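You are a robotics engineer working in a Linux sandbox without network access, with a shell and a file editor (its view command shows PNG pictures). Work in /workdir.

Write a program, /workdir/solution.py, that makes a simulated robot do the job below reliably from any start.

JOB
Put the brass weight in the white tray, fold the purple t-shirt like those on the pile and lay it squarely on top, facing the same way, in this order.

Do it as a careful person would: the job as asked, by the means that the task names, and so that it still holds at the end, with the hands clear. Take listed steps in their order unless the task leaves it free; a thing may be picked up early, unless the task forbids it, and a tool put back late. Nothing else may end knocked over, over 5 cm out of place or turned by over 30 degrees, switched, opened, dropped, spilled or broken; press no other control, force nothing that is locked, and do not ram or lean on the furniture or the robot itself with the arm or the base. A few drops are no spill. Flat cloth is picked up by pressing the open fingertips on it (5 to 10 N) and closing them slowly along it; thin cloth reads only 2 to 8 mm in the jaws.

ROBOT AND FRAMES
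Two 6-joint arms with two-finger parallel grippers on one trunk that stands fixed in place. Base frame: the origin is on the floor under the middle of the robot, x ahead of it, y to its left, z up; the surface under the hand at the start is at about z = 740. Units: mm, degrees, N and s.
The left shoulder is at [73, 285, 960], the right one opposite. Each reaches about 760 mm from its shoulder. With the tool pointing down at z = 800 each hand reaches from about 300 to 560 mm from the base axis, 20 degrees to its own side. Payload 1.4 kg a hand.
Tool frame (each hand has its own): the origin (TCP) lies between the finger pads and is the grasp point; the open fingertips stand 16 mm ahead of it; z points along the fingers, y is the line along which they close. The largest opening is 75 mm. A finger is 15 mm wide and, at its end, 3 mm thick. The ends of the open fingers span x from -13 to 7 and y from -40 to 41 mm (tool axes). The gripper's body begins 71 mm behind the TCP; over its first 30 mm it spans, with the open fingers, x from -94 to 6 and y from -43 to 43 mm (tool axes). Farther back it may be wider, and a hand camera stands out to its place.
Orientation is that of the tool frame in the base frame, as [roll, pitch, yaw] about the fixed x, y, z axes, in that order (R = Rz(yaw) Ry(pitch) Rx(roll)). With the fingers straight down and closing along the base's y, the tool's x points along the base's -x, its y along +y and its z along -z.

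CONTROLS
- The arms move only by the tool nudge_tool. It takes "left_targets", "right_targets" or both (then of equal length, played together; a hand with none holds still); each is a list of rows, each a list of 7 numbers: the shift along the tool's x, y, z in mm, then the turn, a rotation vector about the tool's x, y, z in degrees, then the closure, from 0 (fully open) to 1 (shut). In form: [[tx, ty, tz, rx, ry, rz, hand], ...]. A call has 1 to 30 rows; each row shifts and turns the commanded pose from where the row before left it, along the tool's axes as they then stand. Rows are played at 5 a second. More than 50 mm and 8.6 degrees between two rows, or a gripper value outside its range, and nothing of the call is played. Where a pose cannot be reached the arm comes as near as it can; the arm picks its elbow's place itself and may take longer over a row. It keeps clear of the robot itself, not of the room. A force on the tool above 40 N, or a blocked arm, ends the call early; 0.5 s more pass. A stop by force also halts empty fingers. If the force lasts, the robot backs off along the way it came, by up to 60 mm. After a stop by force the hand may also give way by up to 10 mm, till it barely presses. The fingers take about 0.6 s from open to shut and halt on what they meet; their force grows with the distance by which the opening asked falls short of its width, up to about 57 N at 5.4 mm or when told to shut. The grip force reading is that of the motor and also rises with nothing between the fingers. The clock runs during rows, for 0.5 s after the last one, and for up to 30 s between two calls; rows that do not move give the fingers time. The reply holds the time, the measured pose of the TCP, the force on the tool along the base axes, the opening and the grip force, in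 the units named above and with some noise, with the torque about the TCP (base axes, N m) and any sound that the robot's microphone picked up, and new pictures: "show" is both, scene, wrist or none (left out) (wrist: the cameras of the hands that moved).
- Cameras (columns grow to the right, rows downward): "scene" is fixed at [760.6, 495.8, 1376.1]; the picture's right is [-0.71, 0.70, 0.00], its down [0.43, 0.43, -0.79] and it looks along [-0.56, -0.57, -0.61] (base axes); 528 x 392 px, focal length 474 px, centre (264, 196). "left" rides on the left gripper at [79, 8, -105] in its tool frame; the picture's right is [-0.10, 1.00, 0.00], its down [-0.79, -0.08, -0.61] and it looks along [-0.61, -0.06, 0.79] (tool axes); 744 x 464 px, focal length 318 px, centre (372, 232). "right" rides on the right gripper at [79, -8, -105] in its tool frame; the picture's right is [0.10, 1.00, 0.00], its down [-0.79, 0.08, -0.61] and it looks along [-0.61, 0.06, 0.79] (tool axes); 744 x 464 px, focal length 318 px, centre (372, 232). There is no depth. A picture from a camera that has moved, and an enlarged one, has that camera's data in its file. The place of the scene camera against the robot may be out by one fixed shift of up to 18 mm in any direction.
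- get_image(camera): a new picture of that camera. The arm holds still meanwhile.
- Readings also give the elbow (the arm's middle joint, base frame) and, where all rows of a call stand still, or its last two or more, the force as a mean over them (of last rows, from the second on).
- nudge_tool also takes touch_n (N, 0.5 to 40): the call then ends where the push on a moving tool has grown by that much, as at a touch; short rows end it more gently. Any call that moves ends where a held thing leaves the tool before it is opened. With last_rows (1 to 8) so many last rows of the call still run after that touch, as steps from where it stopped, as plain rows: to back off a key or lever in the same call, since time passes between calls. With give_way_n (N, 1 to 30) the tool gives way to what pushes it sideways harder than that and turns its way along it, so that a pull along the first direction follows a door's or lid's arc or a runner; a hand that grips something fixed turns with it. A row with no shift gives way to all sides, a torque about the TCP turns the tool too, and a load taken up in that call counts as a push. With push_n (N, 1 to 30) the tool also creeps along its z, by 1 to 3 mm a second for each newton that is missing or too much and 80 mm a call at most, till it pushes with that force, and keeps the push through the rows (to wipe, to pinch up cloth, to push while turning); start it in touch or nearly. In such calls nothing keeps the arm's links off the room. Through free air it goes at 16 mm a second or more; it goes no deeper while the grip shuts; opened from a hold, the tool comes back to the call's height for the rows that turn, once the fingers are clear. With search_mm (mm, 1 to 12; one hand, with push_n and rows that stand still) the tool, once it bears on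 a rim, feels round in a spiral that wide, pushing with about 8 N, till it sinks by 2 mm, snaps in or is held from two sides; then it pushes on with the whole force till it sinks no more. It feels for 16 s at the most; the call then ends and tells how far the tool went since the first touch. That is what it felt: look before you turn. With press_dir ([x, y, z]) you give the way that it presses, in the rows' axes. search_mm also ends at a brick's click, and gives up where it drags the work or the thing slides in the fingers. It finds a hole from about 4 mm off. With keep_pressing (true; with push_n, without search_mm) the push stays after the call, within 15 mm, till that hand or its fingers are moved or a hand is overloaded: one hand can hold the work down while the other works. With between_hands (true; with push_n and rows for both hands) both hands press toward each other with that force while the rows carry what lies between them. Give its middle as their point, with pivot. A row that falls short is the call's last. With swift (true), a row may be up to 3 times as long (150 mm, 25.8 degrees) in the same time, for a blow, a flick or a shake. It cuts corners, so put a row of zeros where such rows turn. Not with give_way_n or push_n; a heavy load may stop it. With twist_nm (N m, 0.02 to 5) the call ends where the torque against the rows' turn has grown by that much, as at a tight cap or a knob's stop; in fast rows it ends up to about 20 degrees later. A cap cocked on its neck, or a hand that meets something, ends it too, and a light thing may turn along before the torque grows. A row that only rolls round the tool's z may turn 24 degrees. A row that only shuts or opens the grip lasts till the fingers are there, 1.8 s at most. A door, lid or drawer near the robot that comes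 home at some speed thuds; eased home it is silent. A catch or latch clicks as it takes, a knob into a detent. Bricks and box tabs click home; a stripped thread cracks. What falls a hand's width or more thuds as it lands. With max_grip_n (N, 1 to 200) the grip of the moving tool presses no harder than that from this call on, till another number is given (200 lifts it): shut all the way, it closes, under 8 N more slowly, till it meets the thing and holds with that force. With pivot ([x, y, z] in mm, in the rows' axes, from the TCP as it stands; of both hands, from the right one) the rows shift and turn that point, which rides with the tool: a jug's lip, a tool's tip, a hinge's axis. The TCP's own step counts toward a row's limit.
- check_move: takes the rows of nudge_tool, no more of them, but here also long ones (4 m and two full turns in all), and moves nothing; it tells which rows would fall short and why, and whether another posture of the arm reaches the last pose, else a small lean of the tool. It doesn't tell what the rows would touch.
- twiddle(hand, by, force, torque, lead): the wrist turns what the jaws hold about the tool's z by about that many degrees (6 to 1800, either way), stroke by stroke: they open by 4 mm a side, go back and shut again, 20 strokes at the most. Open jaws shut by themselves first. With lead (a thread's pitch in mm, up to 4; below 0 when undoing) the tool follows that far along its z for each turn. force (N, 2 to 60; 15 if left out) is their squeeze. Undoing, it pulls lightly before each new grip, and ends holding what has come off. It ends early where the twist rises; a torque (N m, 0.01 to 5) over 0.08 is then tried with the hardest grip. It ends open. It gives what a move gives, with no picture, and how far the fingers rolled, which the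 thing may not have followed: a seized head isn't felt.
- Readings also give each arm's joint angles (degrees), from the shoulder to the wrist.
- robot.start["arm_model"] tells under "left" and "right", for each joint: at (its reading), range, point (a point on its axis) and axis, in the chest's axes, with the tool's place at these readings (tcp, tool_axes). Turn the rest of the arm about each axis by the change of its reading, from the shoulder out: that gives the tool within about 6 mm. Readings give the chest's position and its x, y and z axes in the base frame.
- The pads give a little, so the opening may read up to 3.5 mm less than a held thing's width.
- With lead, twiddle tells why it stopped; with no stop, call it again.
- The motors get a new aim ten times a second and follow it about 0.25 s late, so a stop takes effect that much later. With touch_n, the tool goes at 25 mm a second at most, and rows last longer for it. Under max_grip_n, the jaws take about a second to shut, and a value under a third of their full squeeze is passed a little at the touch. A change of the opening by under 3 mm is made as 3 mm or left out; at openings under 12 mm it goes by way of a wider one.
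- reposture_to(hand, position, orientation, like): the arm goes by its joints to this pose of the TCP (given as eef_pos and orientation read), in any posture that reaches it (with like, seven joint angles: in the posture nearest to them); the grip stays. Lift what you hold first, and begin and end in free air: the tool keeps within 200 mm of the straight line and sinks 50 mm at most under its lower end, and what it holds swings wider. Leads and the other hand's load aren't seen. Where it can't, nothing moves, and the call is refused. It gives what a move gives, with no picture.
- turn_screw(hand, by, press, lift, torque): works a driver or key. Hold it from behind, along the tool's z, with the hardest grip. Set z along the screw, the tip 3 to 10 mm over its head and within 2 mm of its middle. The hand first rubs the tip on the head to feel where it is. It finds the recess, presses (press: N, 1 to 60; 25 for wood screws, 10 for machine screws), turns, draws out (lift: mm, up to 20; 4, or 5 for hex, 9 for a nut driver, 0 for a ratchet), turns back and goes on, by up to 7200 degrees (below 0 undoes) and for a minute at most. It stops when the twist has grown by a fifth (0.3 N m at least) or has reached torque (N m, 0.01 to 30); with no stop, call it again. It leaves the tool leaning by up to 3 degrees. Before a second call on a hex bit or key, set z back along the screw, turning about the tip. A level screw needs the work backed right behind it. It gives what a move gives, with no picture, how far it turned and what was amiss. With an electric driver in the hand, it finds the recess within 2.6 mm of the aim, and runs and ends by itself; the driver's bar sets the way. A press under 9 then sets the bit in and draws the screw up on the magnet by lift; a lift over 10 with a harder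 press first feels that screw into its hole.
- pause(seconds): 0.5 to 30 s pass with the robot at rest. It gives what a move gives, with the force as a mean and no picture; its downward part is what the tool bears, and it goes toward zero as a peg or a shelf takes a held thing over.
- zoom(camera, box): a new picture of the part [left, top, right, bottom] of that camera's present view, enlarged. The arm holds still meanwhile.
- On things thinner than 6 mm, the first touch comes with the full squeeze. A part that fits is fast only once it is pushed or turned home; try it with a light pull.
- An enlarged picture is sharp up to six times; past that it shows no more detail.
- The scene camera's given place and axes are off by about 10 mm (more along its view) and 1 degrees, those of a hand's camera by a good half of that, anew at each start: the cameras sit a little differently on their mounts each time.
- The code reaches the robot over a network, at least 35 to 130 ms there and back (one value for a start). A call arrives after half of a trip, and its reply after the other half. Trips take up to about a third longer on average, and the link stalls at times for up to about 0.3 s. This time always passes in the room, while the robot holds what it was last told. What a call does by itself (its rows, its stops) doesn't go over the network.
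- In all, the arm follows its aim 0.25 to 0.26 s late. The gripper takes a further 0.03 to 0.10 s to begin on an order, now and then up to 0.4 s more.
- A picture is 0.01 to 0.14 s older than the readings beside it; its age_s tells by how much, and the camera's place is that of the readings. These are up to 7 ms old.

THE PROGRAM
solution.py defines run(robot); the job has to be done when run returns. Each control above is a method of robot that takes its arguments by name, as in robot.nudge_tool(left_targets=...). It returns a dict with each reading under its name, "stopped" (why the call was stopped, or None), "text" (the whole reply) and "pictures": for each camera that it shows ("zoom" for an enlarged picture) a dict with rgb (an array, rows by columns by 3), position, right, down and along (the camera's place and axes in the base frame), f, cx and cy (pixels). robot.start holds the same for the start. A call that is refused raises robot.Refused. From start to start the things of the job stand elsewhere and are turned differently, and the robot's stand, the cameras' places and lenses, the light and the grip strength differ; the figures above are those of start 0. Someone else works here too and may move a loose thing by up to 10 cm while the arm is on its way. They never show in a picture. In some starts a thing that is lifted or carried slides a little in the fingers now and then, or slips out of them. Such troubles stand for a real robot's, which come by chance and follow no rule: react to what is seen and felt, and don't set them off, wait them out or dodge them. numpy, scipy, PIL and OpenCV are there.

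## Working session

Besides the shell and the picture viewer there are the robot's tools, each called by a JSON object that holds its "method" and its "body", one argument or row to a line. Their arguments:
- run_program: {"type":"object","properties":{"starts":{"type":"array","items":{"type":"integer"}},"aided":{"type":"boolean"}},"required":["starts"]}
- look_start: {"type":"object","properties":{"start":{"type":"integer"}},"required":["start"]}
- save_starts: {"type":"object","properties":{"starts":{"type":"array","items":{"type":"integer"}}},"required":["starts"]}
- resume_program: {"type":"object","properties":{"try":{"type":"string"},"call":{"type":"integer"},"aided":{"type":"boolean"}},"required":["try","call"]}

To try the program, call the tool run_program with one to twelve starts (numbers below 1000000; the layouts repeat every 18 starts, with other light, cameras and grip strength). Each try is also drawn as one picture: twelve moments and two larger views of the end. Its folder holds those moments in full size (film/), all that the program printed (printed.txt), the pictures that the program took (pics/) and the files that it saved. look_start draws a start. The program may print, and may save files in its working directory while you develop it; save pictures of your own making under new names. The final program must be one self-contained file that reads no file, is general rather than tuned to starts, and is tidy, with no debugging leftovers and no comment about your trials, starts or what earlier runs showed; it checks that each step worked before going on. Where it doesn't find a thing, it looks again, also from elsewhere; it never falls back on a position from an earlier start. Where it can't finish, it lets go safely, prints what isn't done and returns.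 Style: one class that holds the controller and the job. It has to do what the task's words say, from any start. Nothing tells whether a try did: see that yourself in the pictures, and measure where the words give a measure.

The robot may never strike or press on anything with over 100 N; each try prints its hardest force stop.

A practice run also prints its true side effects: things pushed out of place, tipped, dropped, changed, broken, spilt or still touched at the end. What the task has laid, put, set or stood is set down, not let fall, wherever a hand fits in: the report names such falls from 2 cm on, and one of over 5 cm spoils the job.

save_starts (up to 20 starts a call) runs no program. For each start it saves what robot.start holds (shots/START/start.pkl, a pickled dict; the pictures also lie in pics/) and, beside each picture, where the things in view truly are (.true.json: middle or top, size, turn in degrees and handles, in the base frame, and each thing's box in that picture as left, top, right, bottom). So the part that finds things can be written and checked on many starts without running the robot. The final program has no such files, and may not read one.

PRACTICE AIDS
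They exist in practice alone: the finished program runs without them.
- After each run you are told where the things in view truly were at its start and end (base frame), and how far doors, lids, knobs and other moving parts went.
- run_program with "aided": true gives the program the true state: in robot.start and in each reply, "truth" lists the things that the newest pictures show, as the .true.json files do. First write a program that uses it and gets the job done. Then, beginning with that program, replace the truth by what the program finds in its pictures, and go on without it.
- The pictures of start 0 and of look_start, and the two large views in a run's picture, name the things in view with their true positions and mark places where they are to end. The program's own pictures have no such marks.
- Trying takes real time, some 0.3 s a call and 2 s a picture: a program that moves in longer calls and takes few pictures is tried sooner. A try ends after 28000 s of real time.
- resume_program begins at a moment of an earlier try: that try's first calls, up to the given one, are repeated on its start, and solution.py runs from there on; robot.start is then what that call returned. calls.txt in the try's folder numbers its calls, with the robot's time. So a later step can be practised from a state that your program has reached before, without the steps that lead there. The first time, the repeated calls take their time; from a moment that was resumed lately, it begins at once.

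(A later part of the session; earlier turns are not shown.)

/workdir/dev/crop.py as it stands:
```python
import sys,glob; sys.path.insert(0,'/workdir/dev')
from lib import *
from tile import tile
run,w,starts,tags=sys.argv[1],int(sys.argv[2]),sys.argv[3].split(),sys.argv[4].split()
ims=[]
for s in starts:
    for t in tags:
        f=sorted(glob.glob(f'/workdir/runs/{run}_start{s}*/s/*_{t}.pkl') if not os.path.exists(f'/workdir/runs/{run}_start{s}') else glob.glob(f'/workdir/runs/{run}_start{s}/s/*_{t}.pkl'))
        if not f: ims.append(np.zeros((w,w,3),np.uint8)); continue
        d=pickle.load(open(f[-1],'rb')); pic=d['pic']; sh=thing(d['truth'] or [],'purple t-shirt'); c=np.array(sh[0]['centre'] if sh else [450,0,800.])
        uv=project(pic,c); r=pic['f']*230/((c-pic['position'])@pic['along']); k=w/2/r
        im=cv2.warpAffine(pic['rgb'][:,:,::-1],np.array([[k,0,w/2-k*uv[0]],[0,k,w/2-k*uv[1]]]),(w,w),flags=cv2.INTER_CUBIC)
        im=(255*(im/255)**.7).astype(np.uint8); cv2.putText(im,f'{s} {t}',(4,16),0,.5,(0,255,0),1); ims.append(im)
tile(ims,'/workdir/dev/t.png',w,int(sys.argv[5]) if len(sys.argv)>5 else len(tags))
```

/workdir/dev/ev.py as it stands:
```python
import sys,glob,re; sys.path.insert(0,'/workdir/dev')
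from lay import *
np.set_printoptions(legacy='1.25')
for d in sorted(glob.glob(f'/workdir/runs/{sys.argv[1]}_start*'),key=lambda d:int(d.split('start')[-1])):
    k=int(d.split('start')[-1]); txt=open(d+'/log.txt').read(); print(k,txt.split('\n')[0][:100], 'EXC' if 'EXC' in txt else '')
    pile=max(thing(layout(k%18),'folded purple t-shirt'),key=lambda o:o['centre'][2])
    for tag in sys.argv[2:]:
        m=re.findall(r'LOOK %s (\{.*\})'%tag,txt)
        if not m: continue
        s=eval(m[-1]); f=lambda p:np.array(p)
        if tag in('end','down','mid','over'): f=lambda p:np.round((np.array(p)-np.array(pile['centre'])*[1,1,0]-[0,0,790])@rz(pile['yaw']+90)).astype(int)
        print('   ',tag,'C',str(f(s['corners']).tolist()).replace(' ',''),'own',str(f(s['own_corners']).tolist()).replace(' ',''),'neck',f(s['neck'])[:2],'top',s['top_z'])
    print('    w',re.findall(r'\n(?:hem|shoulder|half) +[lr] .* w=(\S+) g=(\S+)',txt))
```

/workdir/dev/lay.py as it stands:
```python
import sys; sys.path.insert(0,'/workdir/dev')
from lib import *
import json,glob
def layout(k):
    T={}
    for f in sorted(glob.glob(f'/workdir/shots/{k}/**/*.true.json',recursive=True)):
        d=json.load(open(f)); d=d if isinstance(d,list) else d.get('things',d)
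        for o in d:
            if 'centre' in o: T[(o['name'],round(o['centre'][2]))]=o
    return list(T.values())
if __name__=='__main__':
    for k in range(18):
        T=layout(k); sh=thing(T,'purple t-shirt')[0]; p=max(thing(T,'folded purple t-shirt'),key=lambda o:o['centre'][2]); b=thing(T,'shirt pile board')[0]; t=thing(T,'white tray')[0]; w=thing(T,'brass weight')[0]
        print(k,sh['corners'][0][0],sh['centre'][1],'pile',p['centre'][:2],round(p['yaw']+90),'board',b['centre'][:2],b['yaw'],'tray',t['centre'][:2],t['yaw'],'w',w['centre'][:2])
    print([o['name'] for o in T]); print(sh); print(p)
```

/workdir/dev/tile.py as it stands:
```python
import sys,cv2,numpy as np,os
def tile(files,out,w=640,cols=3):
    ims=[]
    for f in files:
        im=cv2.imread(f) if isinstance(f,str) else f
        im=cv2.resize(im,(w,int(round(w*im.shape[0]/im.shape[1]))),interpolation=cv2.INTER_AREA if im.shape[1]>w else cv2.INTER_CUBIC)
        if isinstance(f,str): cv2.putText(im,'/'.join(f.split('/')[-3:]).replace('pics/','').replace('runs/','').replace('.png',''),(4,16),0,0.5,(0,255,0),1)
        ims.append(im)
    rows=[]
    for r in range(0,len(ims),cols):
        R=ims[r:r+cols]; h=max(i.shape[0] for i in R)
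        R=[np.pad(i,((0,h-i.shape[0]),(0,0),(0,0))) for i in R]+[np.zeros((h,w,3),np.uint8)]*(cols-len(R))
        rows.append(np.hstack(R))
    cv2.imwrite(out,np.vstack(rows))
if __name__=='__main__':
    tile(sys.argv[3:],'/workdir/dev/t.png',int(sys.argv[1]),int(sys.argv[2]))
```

```bash
cd /workdir; python dev/ev.py 012 rev low strip end; tail -4 runs/012_start67/log.txt | cut -c1-300; grep -B1 -A1 -i "force" runs/012_start67/log.txt | cut -c1-300; python dev/crop.py 012 400 "13 31 49 67 139 3 4 0" "scene_strip scene_end" 4
```

```text
0 {'hl': 140} 
    rev C [[176,-165,715],[186,-267,722],[481,-183,747],[381,-18,761]] own [[221,-190,829],[260,-210,746],[186,-267,722],[381,-18,761]] neck [ 431 -199] top 887
    low C [[179,-144,714],[192,-249,738],[479,-184,747],[381,-18,761]] own [[217,-148,759],[253,-192,750],[185,-246,715],[381,-18,761]] neck [ 426 -201] top 806
    strip C [[182,-82,721],[192,-193,739],[469,-189,747],[386,-18,759]] own [[220,-98,756],[251,-144,747],[184,-183,703],[386,-18,759]] neck [ 415 -193] top 809
    end C [[-99,124,-2],[3,-212,-41],[140,-108,-5],[-84,134,4]] own [[74,-89,-24],[3,-212,-41],[111,-161,-43],[-79,126,11]] neck [-88 -92] top 832
    w [('3.6', '9.4'), ('0.0', '44.0'), ('4.4', '11.2'), ('3.2', '6.3')]
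3 {'uh': 85} 
    rev C [[291,-205,742],[297,-324,742],[727,-286,789],[627,-127,743]] own [[274,-261,826],[292,-229,742],[627,-127,743],[627,-290,780]] neck [ 704 -293] top 936
    low C [[277,-132,742],[298,-321,748],[707,-300,749],[692,-143,770]] own [[271,-154,741],[292,-229,742],[628,-126,743],[614,-265,752]] neck [ 700 -229] top 777
    strip C [[280,-83,751],[299,-289,751],[701,-262,743],[680,-91,752]] own [[276,-110,742],[290,-212,742],[622,-92,741],[611,-230,751]] neck [ 696 -186] top 769
    end C [[-104,-94,28],[54,-166,-45],[137,14,-3],[-13,11,13]] own [[10,-59,1],[95,-91,-12],[60,-50,16],[122,-64,-17]] neck [  90 -115] top 840
    w [('4.0', '9.2'), ('4.0', '13.3'), ('0.0', '41.6'), ('4.6', '54.5'), ('0.0', '41.0'), ('0.0', '41.9')]
4 {'drag': 70} 
    rev C [[299,-215,742],[306,-300,834],[740,-289,892],[631,-115,742]] own [[299,-273,823],[300,-227,742],[631,-115,742],[648,-269,763]] neck [ 726 -281] top 925
    low C [[294,-131,756],[304,-298,752],[729,-280,746],[725,-132,750]] own [[293,-185,742],[297,-223,741],[632,-110,741],[641,-260,746]] neck [ 726 -210] top 767
    strip C [[304,-50,742],[305,-229,742],[731,-215,748],[718,-60,749]] own [[301,-108,742],[299,-158,742],[633,-52,746],[643,-196,745]] neck [ 725 -146] top 765
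    end C [[-89,-89,8],[102,-120,10],[87,122,10],[-98,83,10]] own [[95,81,5],[106,-50,4],[89,6,6],[88,24,9]] neck [114 -12] top 826
    w [('2.2', '59.3'), ('4.0', '9.9'), ('4.2', '15.7'), ('3.7', '11.9')]
13 {'hemyaw': -25} 
    rev C [[290,-161,742],[282,-269,812],[727,-258,792],[618,-95,743]] own [[278,-233,814],[291,-185,742],[618,-95,743],[634,-231,773]] neck [ 706 -255] top 927
    low C [[269,-104,742],[282,-243,757],[719,-235,745],[696,-103,757]] own [[267,-145,750],[288,-167,742],[619,-90,741],[617,-232,749]] neck [ 701 -182] top 768
    strip C [[271,-54,746],[295,-212,750],[720,-186,748],[685,-40,750]] own [[274,-103,753],[289,-132,742],[616,-49,741],[621,-188,751]] neck [ 700 -134] top 768
    end C [[-100,-90,16],[97,-87,24],[95,109,12],[-101,69,27]] own [[105,86,9],[100,-17,7],[53,32,5],[45,-50,24]] neck [101 -17] top 828
    w [('2.4', '28.7'), ('4.0', '16.8'), ('4.8', '53.7'), ('4.4', '54.0')]
31 {'hemyaw': -25, 'hl': 170, 'hr': 200} 
    rev C [[285,-192,743],[287,-283,752],[724,-257,793],[603,-93,742]] own [[280,-250,822],[286,-204,742],[613,-100,742],[636,-252,779]] neck [ 704 -260] top 937
    low C [[273,-101,751],[288,-276,743],[708,-255,747],[695,-102,748]] own [[272,-170,742],[285,-204,741],[615,-95,741],[629,-235,747]] neck [ 702 -184] top 769
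    strip C [[270,-52,744],[288,-233,753],[700,-212,748],[679,-36,747]] own [[268,-122,742],[282,-174,741],[609,-53,741],[624,-191,749]] neck [ 695 -131] top 771
    end C [[-104,-82,27],[96,-95,29],[112,77,16],[-104,68,21]] own [[116,65,18],[92,-71,14],[46,34,8],[65,-10,11]] neck [94 -7] top 830
    w [('3.5', '14.9'), ('3.8', '13.2'), ('4.2', '54.1'), ('7.0', '28.0')]
49 {'hemyaw': -25, 'drag': 80} 
    rev C [[294,-187,742],[294,-302,763],[729,-275,788],[624,-100,742]] own [[278,-267,813],[294,-199,742],[634,-107,741],[634,-268,770]] neck [ 706 -282] top 925
    low C [[267,-138,750],[296,-290,746],[707,-285,745],[696,-133,753]] own [[266,-187,742],[294,-196,741],[634,-104,741],[620,-258,750]] neck [ 702 -213] top 769
    strip C [[274,-57,748],[307,-232,750],[711,-204,749],[686,-44,748]] own [[271,-112,742],[295,-154,741],[633,-31,741],[621,-186,748]] neck [ 703 -134] top 768
    end C [[-102,78,14],[-99,-70,12],[124,-67,7],[96,116,-12]] own [[105,101,6],[124,-67,7],[75,52,5],[43,-34,13]] neck [95 -3] top 824
    w [('3.5', '15.9'), ('3.1', '15.2'), ('5.1', '54.0'), ('4.3', '16.7')]
67 {'hemyaw': -25, 'uh': 85, 'hl': 160, 'us': 90, 'hr': 185} EXC
    rev C [[298,-161,753],[273,-262,847],[730,-259,797],[626,-97,744]] own [[273,-254,825],[297,-174,742],[626,-97,744],[624,-235,765]] neck [ 708 -252] top 927
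    low C [[268,-105,750],[291,-266,742],[711,-250,747],[699,-102,756]] own [[264,-148,742],[297,-173,742],[626,-92,742],[613,-238,749]] neck [ 704 -170] top 768
    strip C [[279,-59,749],[295,-228,742],[713,-210,747],[696,-50,748]] own [[273,-103,742],[299,-135,742],[631,-51,742],[615,-197,748]] neck [ 708 -131] top 766
    w [('3.4', '13.4'), ('3.4', '9.9')]
139 {} 
    rev C [[296,-154,742],[290,-266,837],[733,-259,793],[624,-95,743]] own [[280,-235,818],[295,-177,742],[624,-95,743],[633,-231,771]] neck [ 711 -254] top 929
    low C [[278,-95,744],[288,-262,751],[711,-247,748],[705,-100,750]] own [[271,-141,742],[292,-172,742],[626,-88,741],[624,-230,751]] neck [ 705 -175] top 770
    strip C [[285,-47,753],[294,-218,753],[717,-200,748],[699,-45,751]] own [[281,-95,742],[296,-132,742],[630,-43,741],[630,-185,751]] neck [ 711 -128] top 770
    end C [[-107,75,27],[-96,-89,14],[103,-80,27],[80,101,16]] own [[96,63,10],[75,-24,11],[71,23,5],[45,-44,31]] neck [101   6] top 829
    w [('3.4', '14.6'), ('2.5', '53.6'), ('6.4', '19.5'), ('3.9', '54.3')]
    s.say(tag,list(paths)); raise RuntimeError('stopped')
                            ^^^^^^^^^^^^^^^^^^^^^^^^^^^^^
RuntimeError: stopped

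  [press] rows 5 gap (21, 'ha', 'ha') margin {'left': 18, 'right': 39} tilt {'left': 27, 'right': 26}
press      l t=61.7/405 p=[486.9 -53.8 764.4] dp=[-3.6 -0.4 21.7] dR=[1.2 1.1 0.1] F=[-2.7, 1.7, 2.9] w=59.8 g=0.1 stopped in row 4 (left hand): the force on the tool passed its limit at 40 N (the readings are from after the stop); the commanded pose is now the measured one
press      r t=61.7/405 p=[ 491.3 -214.5  771. ] dp=[-1.9 -1.8 28.2] dR=[-0.7  1.2 -0.2] F=[2.4, 0.0, -1.8] w=60.3 g=0.0 stopped in row 4 (left hand): the force on the tool passed its limit at 40 N (the readings are from after the stop); the commanded pose is now the measured one
       {'stops so far': '1, the hardest at 40 N', 'stopped in row 4 (left hand)': 'the force on the tool passed its limit at 40 N (the readings are from after the stop); the commanded pose is now the measured one'}
EXC  line 58, in go
```

View /workdir/dev/t.png

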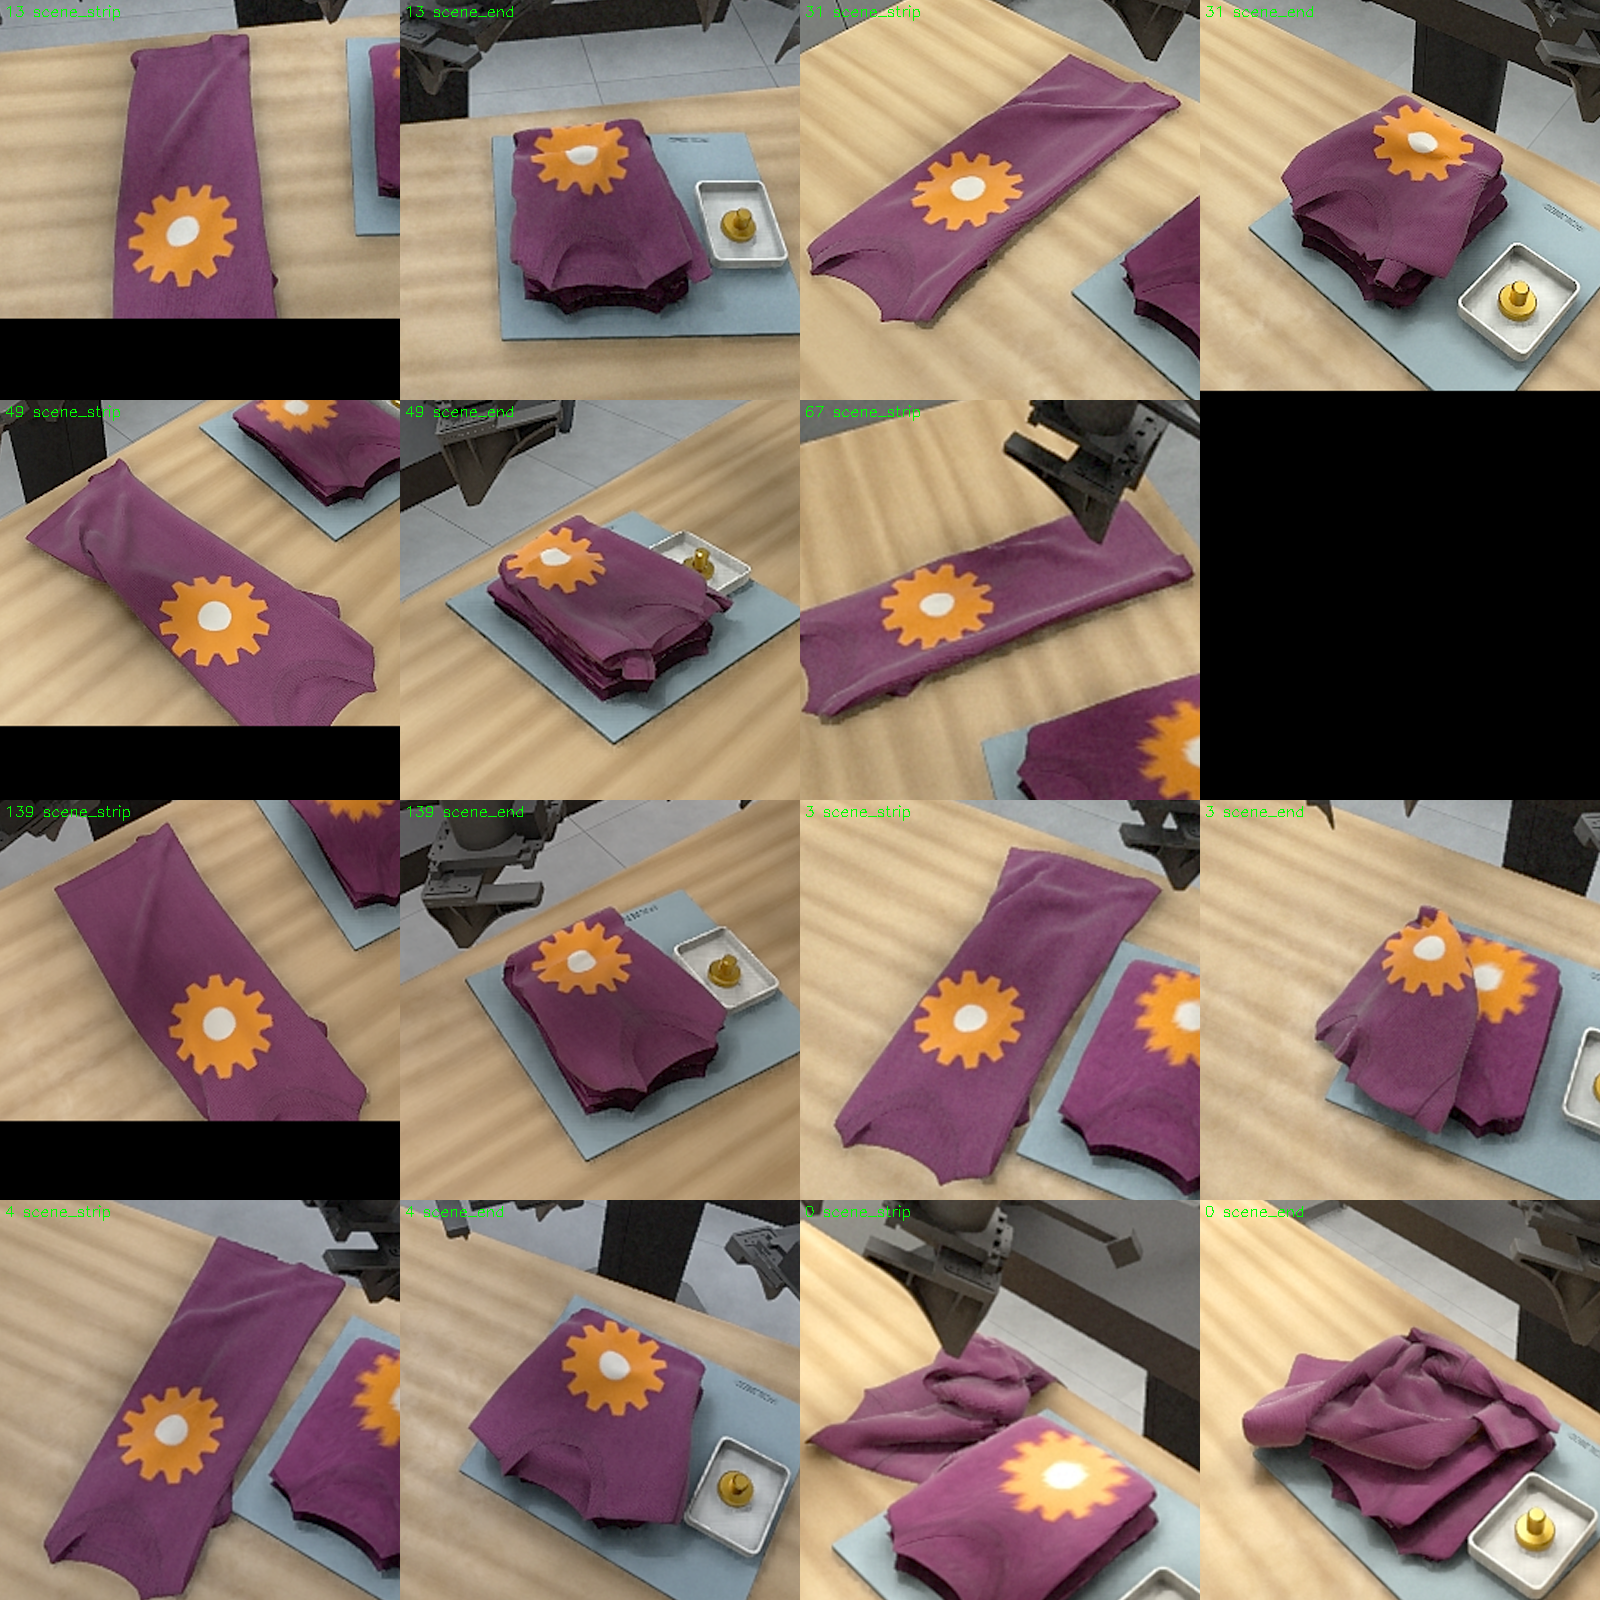

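```bash
cd /workdir && python dev/ev.py 011 strip over end | cut -c1-220; python dev/crop.py 011 320 "13 31 49 67 85" "scene_strip scene_h2 scene_over scene_mid scene_end" 5
```

```text
13 {'inset': 8, 'op2': 50, 'gap2': 8} 
    strip C [[275,-37,745],[282,-236,751],[704,-206,750],[697,-50,753]] own [[268,-84,742],[283,-170,742],[611,-76,741],[609,-192,753]] neck [ 703 -127] top 762
    over C [[96,-85,20],[196,-92,47],[198,89,47],[111,103,-11]] own [[122,107,-15],[151,-54,11],[138,0,49],[132,62,21]] neck [157  -9] top 1016
    end C [[-99,-101,7],[89,-100,32],[105,106,-19],[-95,91,11]] own [[105,96,-15],[95,-59,10],[62,4,5],[78,78,13]] neck [107   0] top 838
    w [('4.0', '7.4'), ('3.6', '7.3'), ('2.0', '53.9'), ('6.0', '7.1')]
31 {'inset': 14, 'op2': 50, 'gap2': 8} 
    strip C [[270,-42,747],[278,-224,746],[704,-211,744],[690,-48,746]] own [[267,-87,742],[279,-153,741],[605,-59,741],[609,-192,750]] neck [ 703 -131] top 763
    over C [[101,-69,29],[226,-86,39],[189,85,38],[104,90,3]] own [[122,96,-3],[152,-48,15],[122,1,46],[163,-16,56]] neck [181 -13] top 1021
    end C [[-112,81,16],[-99,-101,17],[85,-102,7],[64,120,3]] own [[76,106,-38],[93,-69,6],[60,16,5],[56,-8,13]] neck [102  10] top 839
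    w [('3.2', '12.4'), ('3.5', '10.3'), ('6.4', '13.7'), ('6.4', '17.8')]
49 {'inset': 8, 'op2': 70, 'gap2': 8} 
    strip C [[274,-38,749],[291,-230,750],[707,-215,744],[693,-44,752]] own [[268,-82,742],[289,-152,741],[623,-60,741],[609,-192,750]] neck [ 704 -125] top 763
    over C [[100,82,8],[87,-81,38],[202,-86,32],[176,103,53]] own [[131,87,-1],[142,-38,24],[130,26,44],[150,-17,70]] neck [163   0] top 1023
    end C [[-114,77,18],[-99,-93,6],[105,-80,16],[88,109,2]] own [[88,109,2],[80,-35,5],[66,33,5],[44,-3,10]] neck [97 19] top 827
    w [('3.5', '14.6'), ('3.5', '16.4'), ('7.8', '47.0'), ('6.6', '6.9')]
67 {'inset': 14, 'op2': 70, 'gap2': 16} 
    strip C [[275,-42,746],[300,-221,751],[723,-188,747],[694,-48,750]] own [[273,-88,742],[297,-156,742],[620,-65,741],[617,-178,749]] neck [ 704 -135] top 765
    over C [[90,-67,28],[195,-72,71],[178,87,67],[97,92,15]] own [[131,94,7],[131,-15,14],[132,45,82],[153,-40,110]] neck [171   1] top 1027
    end C [[-125,74,23],[-107,-97,15],[79,-92,5],[79,119,-36]] own [[79,119,-36],[89,-23,9],[27,43,5],[9,-37,18]] neck [84  4] top 828
    w [('3.6', '15.3'), ('3.6', '13.1'), ('8.3', '8.5'), ('5.7', '54.0')]
85 {'inset': 20, 'op2': 70, 'gap2': 16} 
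    strip C [[278,-36,745],[289,-230,751],[710,-212,743],[721,-70,745]] own [[270,-82,742],[289,-152,741],[623,-59,741],[616,-191,749]] neck [ 708 -123] top 762
    over C [[99,84,15],[109,-88,34],[192,-70,41],[194,92,55]] own [[127,93,5],[147,-42,20],[120,9,73],[167,-19,78]] neck [183   3] top 1030
    end C [[-111,-91,16],[82,-92,9],[74,115,-29],[-116,78,30]] own [[74,115,-29],[82,-62,4],[29,9,5],[38,-19,16]] neck [86  0] top 826
    w [('3.5', '15.0'), ('3.5', '11.6'), ('7.8', '21.5'), ('7.4', '15.4')]
103 {'inset': 11, 'op2': 60, 'gap2': 0} 
    strip C [[274,-37,747],[296,-252,744],[707,-208,749],[693,-42,753]] own [[270,-83,742],[288,-194,742],[612,-56,741],[610,-191,749]] neck [ 703 -127] top 765
    over C [[91,-72,36],[194,-95,43],[191,86,56],[100,94,5]] own [[133,102,-3],[138,-74,6],[120,20,67],[144,-3,52]] neck [162 -19] top 1023
    end C [[-110,73,17],[-95,-89,16],[97,-99,2],[84,122,-27]] own [[84,122,-27],[104,-80,14],[38,30,5],[55,7,5]] neck [94 -1] top 831
    w [('3.4', '15.8'), ('3.7', '14.9'), ('4.8', '54.2'), ('4.4', '53.8')]
139 {'inset': 11, 'op2': 60, 'gap2': 24} 
    strip C [[271,-38,746],[278,-239,752],[705,-209,748],[688,-50,750]] own [[264,-83,742],[272,-174,742],[597,-59,741],[606,-197,749]] neck [ 700 -138] top 762
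    over C [[95,101,11],[107,-85,17],[195,-77,27],[185,99,42]] own [[131,95,-1],[151,-51,2],[120,10,58],[156,-26,72]] neck [171   5] top 1016
    end C [[-115,88,14],[-107,-85,13],[87,-109,5],[83,119,-22]] own [[83,119,-22],[99,-69,6],[40,21,5],[36,-16,12]] neck [92 21] top 820
    w [('3.6', '18.1'), ('3.4', '9.7'), ('6.4', '29.4'), ('4.5', '53.8')]
175 {'inset': 11, 'op2': 42, 'gap2': 8} 
    strip C [[277,-37,749],[285,-237,750],[708,-212,744],[696,-45,748]] own [[271,-80,742],[282,-169,742],[606,-66,741],[613,-191,748]] neck [ 706 -133] top 762
    over C [[88,-66,23],[189,-96,28],[187,106,49],[117,110,8]] own [[112,105,-13],[144,-68,3],[137,-22,54],[132,72,23]] neck [161 -17] top 1019
    end C [[-98,87,11],[-100,-101,11],[94,-99,6],[102,106,-23]] own [[96,97,-40],[104,-67,6],[55,-10,5],[72,93,5]] neck [105   6] top 825
    w [('3.0', '34.0'), ('4.3', '8.4'), ('3.5', '6.3'), ('4.3', '18.2')]
```

View /workdir/dev/t.png

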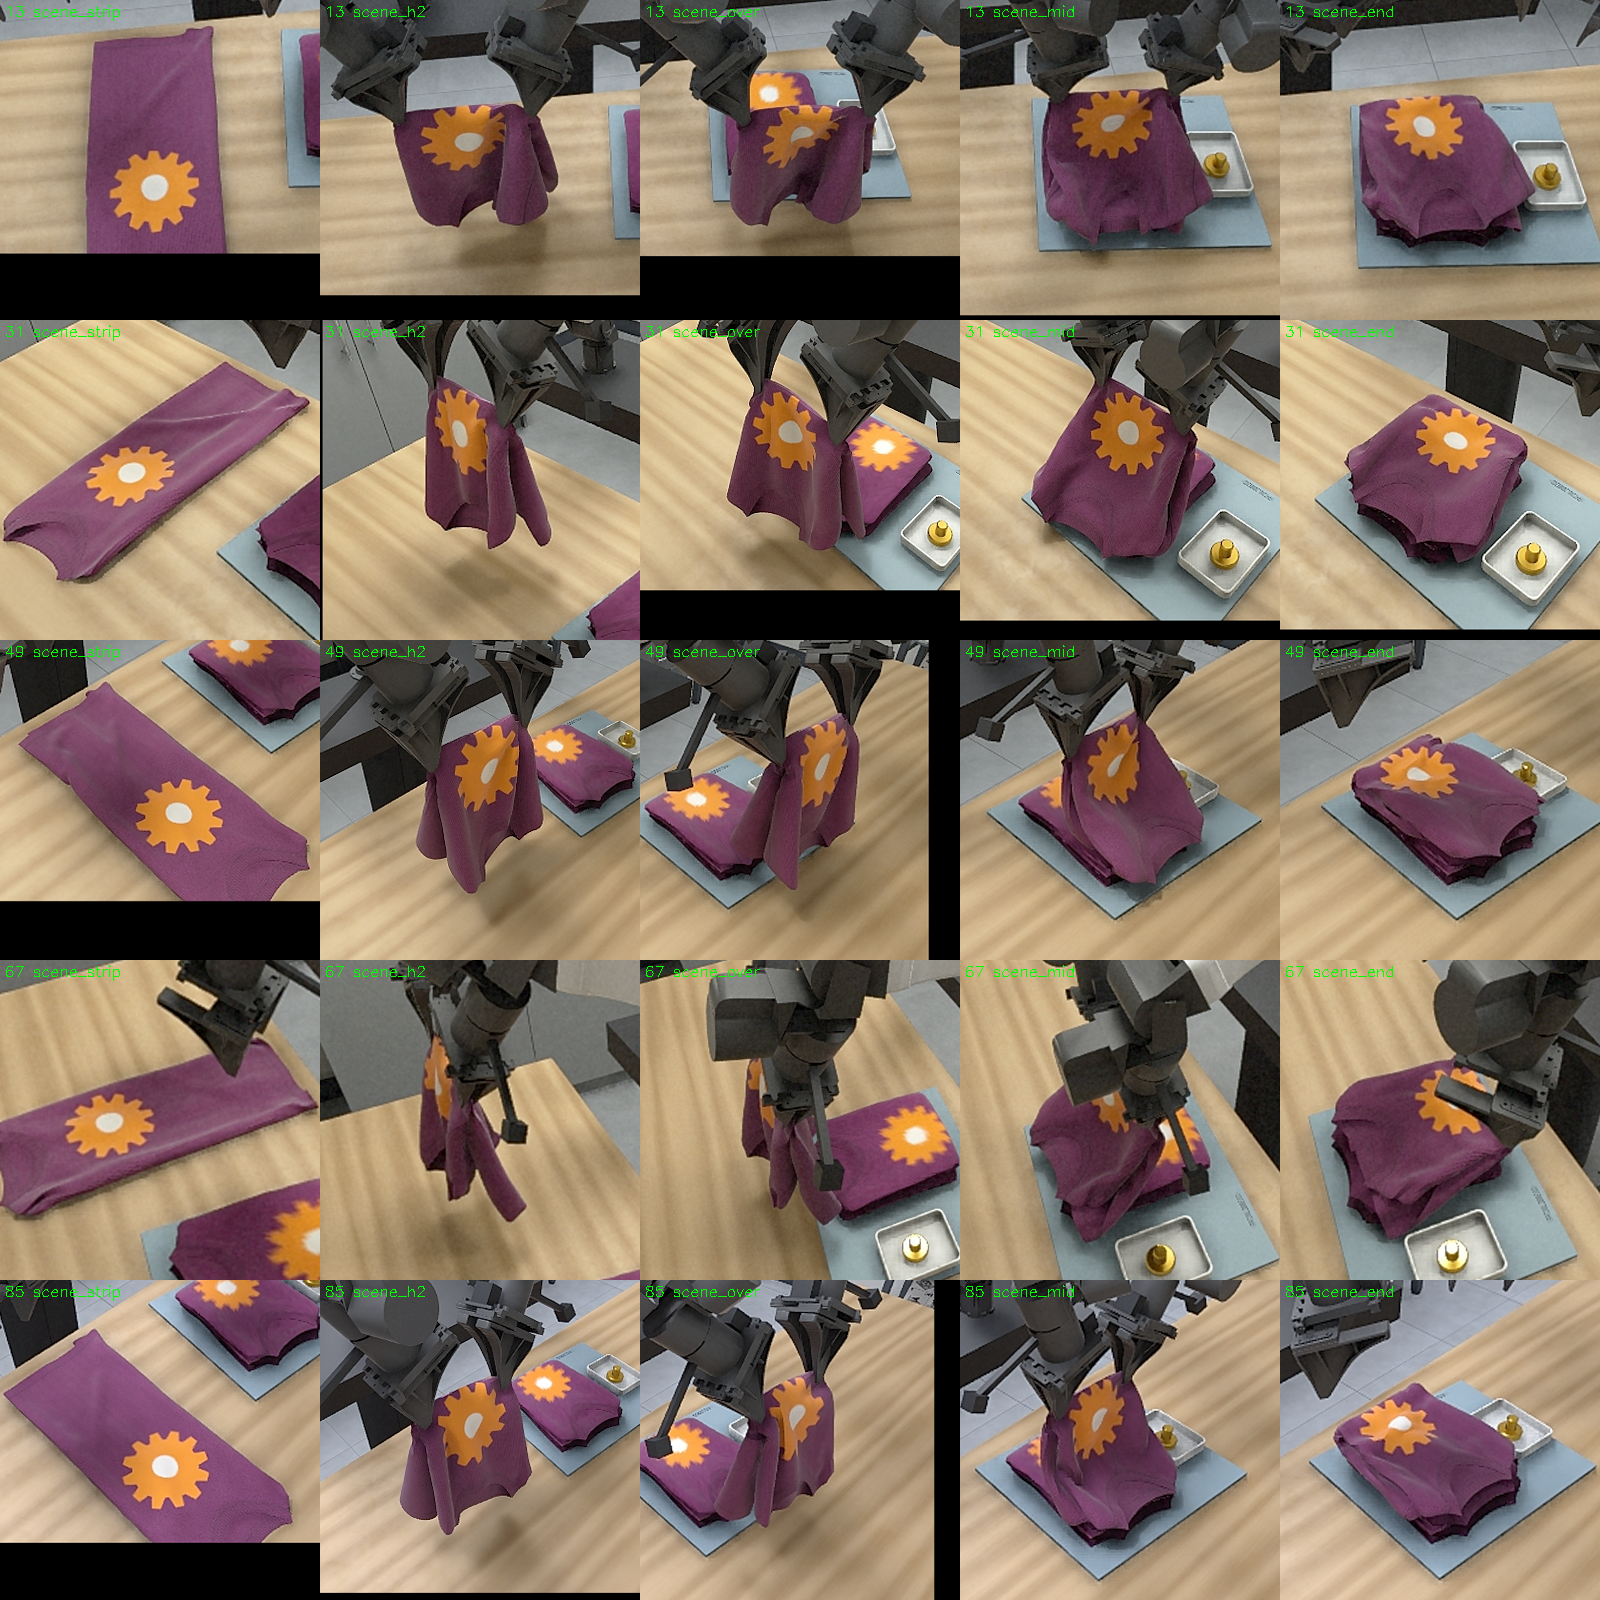

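```bash
cd /workdir && ls -d runs/00[89]* runs/010*| tr '\n' ' '; for d in runs/010* runs/009*; do head -1 $d/log.txt | cut -c1-150; done; ls runs/009_start13/s runs/010_start*/s 2>/dev/null | grep scene.*png | tr '\n' ' ' | cut -c1-700; cat dev/seq2.py | head -50
```

```text
runs/008_start12 runs/008_start13 runs/008_start3 runs/008_start31 runs/008_start4 runs/008_start49 runs/008_start5 runs/008_start7 runs/009_start13 runs/009_start17 runs/009_start3 runs/009_start49 runs/009_start5 runs/009_start8 runs/010_start49 STRIP [ 479.4 -129.   746.1] 0.26684817365688923 179.67301181041444
{}
{'yr': 65, 'll': 25, 'lr': 20, 'op': 50, 'u1': 150}
{'yl': -70, 'op': 50}
{'yr': 0, 'yl': -35, 'op': 30, 'hr': 180}
{'u1': 110, 'op': 50, 'hr': 200}
{'u1': 150, 'half': 228, 'low': 30}
007_scene_hang.png 009_scene_halved.png 016_scene_top.png 019_scene_rev.png 022_scene_mid.png 023_scene_down.png 026_scene_end.png 029_scene_endzoom.png 001_scene_strip.png 006_scene_h1.png 009_scene_h2.png 012_scene_over.png 013_scene_mid.png 014_scene_down.png 015_scene_end.png 018_scene_endzoom.png 
from v2 import *
L,Rt='left','right'
def seq(b,T,hr=190,extra=30,half=222,u1=140,u=90,th=25,yl=-25,yr=-25,op=40,tn=18,tf=180,pull=6,low=0,ll=20,lr=10):
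    sh=thing(T,'purple t-shirt')[0]; xh=sh['corners'][0][0]; yc=sh['centre'][1]
    pile=max(thing(T,'folded purple t-shirt'),key=lambda o:o['centre'][2]); py=pile['yaw']+90; pc=A(pile['centre']); pc[2]=790
    b.weight(T)
    P={L:A([xh+half,yc+u1,744]),Rt:A([xh+half,yc-u1,744])}
    v=(BASE[L]-P[L])*[1,1,0]; over=np.linalg.norm(v)-600
    if over>30:
        b.pinch({Rt:(P[L],b.stance(Rt,P[L],20),30)},tag='pre')
        P[L]=P[L]+unit(v)*over
        b.go({Rt:[(b.at[Rt][0]+30*Z,),(P[L]+16*Z,)]},speed=120,tag='predrag'); b.go({Rt:(None,None,30)},tag='open')
        b.go({Rt:[(P[L]+80*Z,),(P[L]+[-40,-230,200],tool(0,15))]},tag='preup')
        sh=b.look('drag',('scene','right'))
        if b.dry: P[Rt]=P[Rt]+unit(v)*over
        else:
            C=A(sh['own_corners']); r=C[2]-C[1]; sy=np.degrees(np.arctan2(r[1],r[0])-np.arctan2(-86,346)); P[Rt]=C[2]+rz(sy)@[half-346,252-u1,0]; P[Rt][2]=744
    y0=np.degrees(np.arctan2(*(P[L]-P[Rt])[1::-1]))-90
    R0={L:b.stance(L,P[L],az(L,P[L])-10),Rt:b.stance(Rt,P[Rt],55,10)}
    b.go({L:([380,0,900],R0[L])},tag='toHalf')
    b.pinch({h:(P[h],R0[h],30) for h in H},tag='half')
    def pair(pts,**k):
        b.go({h:[(c+sg*(u1+2)*rz(a)[:,1],rz((a-y0)*(h==Rt))@R0[h]) for c,a in pts] for h,sg in ((L,1),(Rt,-1))},**k)
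    d,side=rz(th)[:,0],rz(th)[:,1]
    near=A([max(xh-15,290),min(pc[1]-240,-170),744]); f=near-tn*d-u*side
    m=(P[L]+P[Rt])/2
    pair([(m+120*Z,y0),(m+270*Z,y0),(f+290*d+270*Z,th)],speed=150,tag='hang',rest=2); b.look('hang',('scene','left'))
    pair([(f+270*d+225*Z,th),(f+190*d+170*Z,th),(f+30*d+30*Z,th),(f+14*Z,th)],speed=150,tag='halflay')
    b.go({h:(None,None,30) for h in H},tag='open')
    b.go({L:[(b.at[L][0]+70*Z,),(near+[110,130,180],tool(-30,20))],Rt:[(b.at[Rt][0]+70*Z,),(f+[90,0,220],tool(th,10))]},tag='view')
    b.look('halved',('scene','left','right'))
    P={L:f+tf*d+u*side,Rt:near}
    R0={L:b.stance(L,P[L],th+yl,5,-12*(yl>-60)),Rt:b.stance(Rt,P[Rt],th+yr,0 if yr<45 else 15,12*(yr<45))}
    b.pinch({h:(P[h],R0[h],op) for h in H},tag='side')
    D=tf-tn+pull
    def line(pts,**k):
        b.go({h:[(c+t*rz(a)[:,0],rz(a)@rv([l,0,0])@rz(-th)@R0[h]) for c,a in pts] for h,t,l in ((L,D,-ll),(Rt,0,lr))},**k)
    d,side=rz(py)[:,0],rz(py)[:,1]; e=pc+(-114+tn)*d+u*side
    line([(near+150*Z,th),(near+[30,60,420],(th+py)/2),(e+385*Z,py)],speed=150,tag='top',rest=3); b.look('top',('scene','left','right'))
    t0=-hr-extra
    line([(e+side*t0/2+((370+hr)/2+10)*Z,py),(e+side*t0+hr*Z,py)],speed=120,tag='rev'); b.look('rev',('scene','left','right'))
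    line([(e+side*t0*.45+(hr*.45+15-low)*Z,py)],speed=120,tag='mid'); b.look('mid')
    line([(e+28*Z,py)],speed=120,tag='down'); b.look('down',('scene','left','right'))
    b.go({h:(None,None,30) for h in H},tag='open')
    b.go({h:[(b.at[h][0]-25*b.at[h][1][:,2]+10*Z,),(b.at[h][0]-25*b.at[h][1][:,2]+80*Z,),(pc+[-60,sg*150,190],tool(-sg*40,20),75)] for h,sg in ((L,1),(Rt,-1))},tag='away')
    b.look('end',('scene','left','right'))
    if not b.dry:
        pic=b.r.start['pictures']['scene']; uv=project(pic,pc); r=pic['f']*200/np.linalg.norm(pc-pic['position']); hh,ww=pic['rgb'].shape[:2]
        b.snap('scene','endzoom',[max(uv[0]-r,0),max(uv[1]-r*.75,0),min(uv[0]+r,ww),min(uv[1]+r*.75,hh)])
def dry(seq):
```

```bash
cd /workdir && python dev/crop.py 009 260 "13 17 49 5 8" "scene_hang scene_halved scene_top scene_rev scene_mid scene_end" 6
```

```text
(no output)
```

View /workdir/dev/t.png

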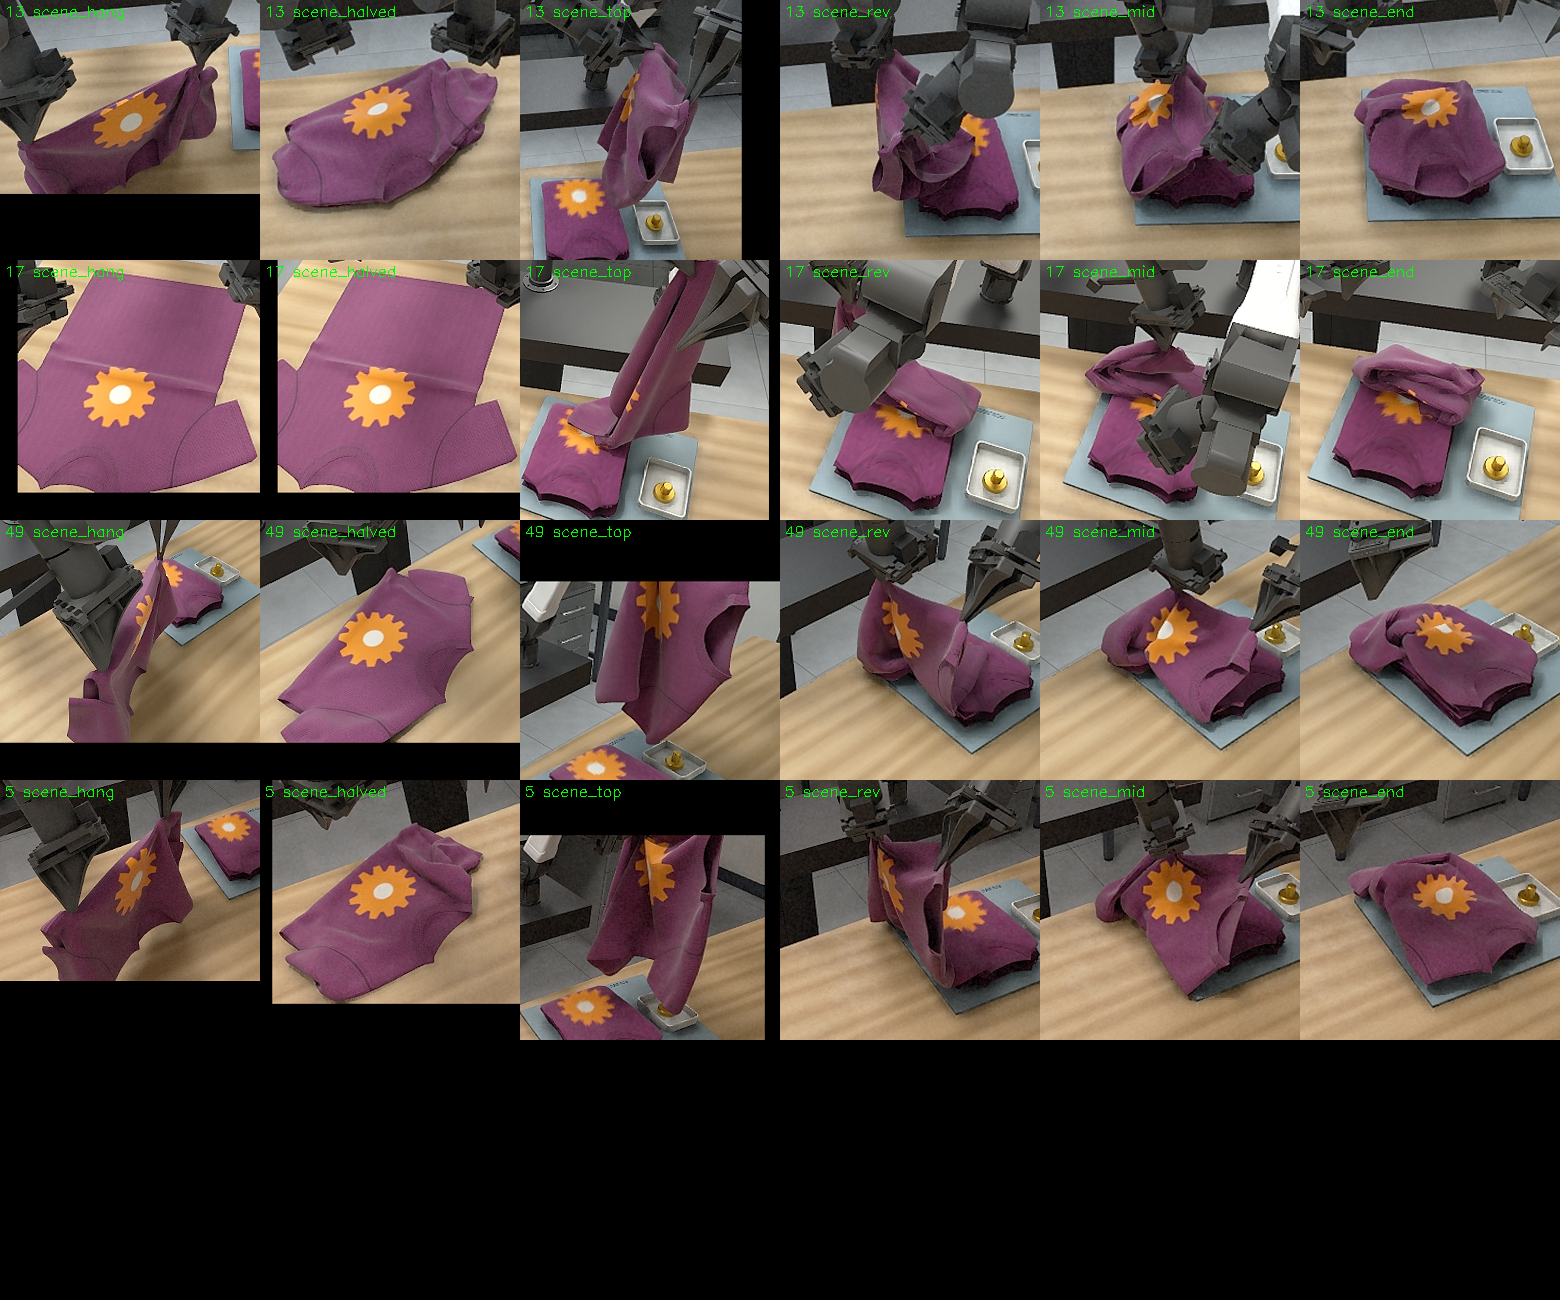

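```bash
cd /workdir && for s in 13 31 49 139 4; do echo $s $(grep -E "INSET|SPAN" runs/012_start$s/log.txt | tr '\n' ' ' | cut -c1-330); grep -E "^h2 " runs/012_start$s/log.txt | cut -c1-150; done; python dev/crop.py 012 320 "13 31 49 139 4" "scene_h1 scene_h2 scene_over scene_mid scene_down" 5
```

```text
13 INSET left -18.0 INSET right 28.5 INSET left 16.5 INSET right 19.5 INSET left 14.5 INSET right 14.0 INSET left 10.0 SPAN {'left': array([497.6, -82.4, 756.2]), 'right': array([ 507.6, -204.2, 748.5])} 144.12786590875368
h2         l t=85.5/637 p=[ 492.7  -68.4 1029.3] dp=[ -2.7  -4.5 -15.4] dR=[ 0.8  1.3 -0.4] F=[-5.0, 2.9, -3.8] w=4.8 g=54.2 
h2         r t=85.5/637 p=[ 498.7 -217.9 1033.7] dp=[ -4.8   3.  -12.5] dR=[0.1 2.1 0. ] F=[-4.5, 1.3, -4.4] w=4.4 g=54.0 
31 INSET left -12.5 INSET right -1.5 INSET left 8.5 INSET right 12.0 SPAN {'left': array([492.8, -77.2, 755.4]), 'right': array([ 503.7, -198.6, 749.5])} 143.6889212507967
h2         l t=77.9/628 p=[ 489.9  -63.2 1039.8] dp=[-1.3 -4.3 -5. ] dR=[ 0.3  1.1 -0.2] F=[8.5, -6.8, 4.2] w=4.2 g=53.6 
h2         r t=77.9/628 p=[ 498.9 -212.5 1037.7] dp=[-0.   2.9 -8.5] dR=[-0.2  1.4  0.5] F=[2.1, 0.6, -0.7] w=6.7 g=27.1 
49 INSET left -18.0 INSET right -12.5 INSET left 10.5 INSET right 13.0 SPAN {'left': array([504.6, -87.5, 757. ]), 'right': array([ 512.9, -186.3, 748.4])} 121.03828836052747
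h2         l t=77.7/614 p=[ 499.2  -71.6 1026.7] dp=[ -2.7  -2.8 -17.7] dR=[1.4 1.8 0.1] F=[-5.0, 3.0, -4.2] w=5.1 g=53.8 
h2         r t=77.7/614 p=[ 510.4 -202.2 1034.4] dp=[  1.1   0.9 -11.8] dR=[-0.4  1.4 -0. ] F=[2.2, 0.3, -1.5] w=4.3 g=15.8 
139 INSET left -13.0 INSET right 17.0 INSET left 18.0 INSET right 18.0 INSET left 12.5 INSET right 11.5 SPAN {'left': array([501.6, -76.8, 756.2]), 'right': array([ 505.3, -204.2, 748.1])} 149.4225950900045
h2         l t=87.2/656 p=[ 495.4  -63.  1030.3] dp=[ -2.6  -4.8 -14.3] dR=[ 0.5  0.9 -0.4] F=[5.8, -5.6, 1.8] w=6.2 g=19.0 
h2         r t=87.2/656 p=[ 501.9 -215.6 1035.4] dp=[ -0.6   5.3 -10.8] dR=[0.4 1.8 0.4] F=[-4.9, 1.2, -4.0] w=3.9 g=53.8 
4 INSET left None INSET right 8.0 SPAN {'left': array([520.7, -75.3, 751.4]), 'right': array([ 518.9, -207.4, 749.8])} 154.11578047057162
h2         l t=81.2/634 p=[ 513.7  -55.2 1027.4] dp=[ -2.6   0.7 -16.5] dR=[ 1.1  1.6 -0.4] F=[-2.0, 0.6, -3.2] w=4.2 g=14.6 
h2         r t=81.2/634 p=[ 516.3 -221.  1034.6] dp=[ -0.9   3.1 -11.5] dR=[-0.2  1.2  0.1] F=[0.3, 1.8, -2.7] w=3.5 g=11.0 
```

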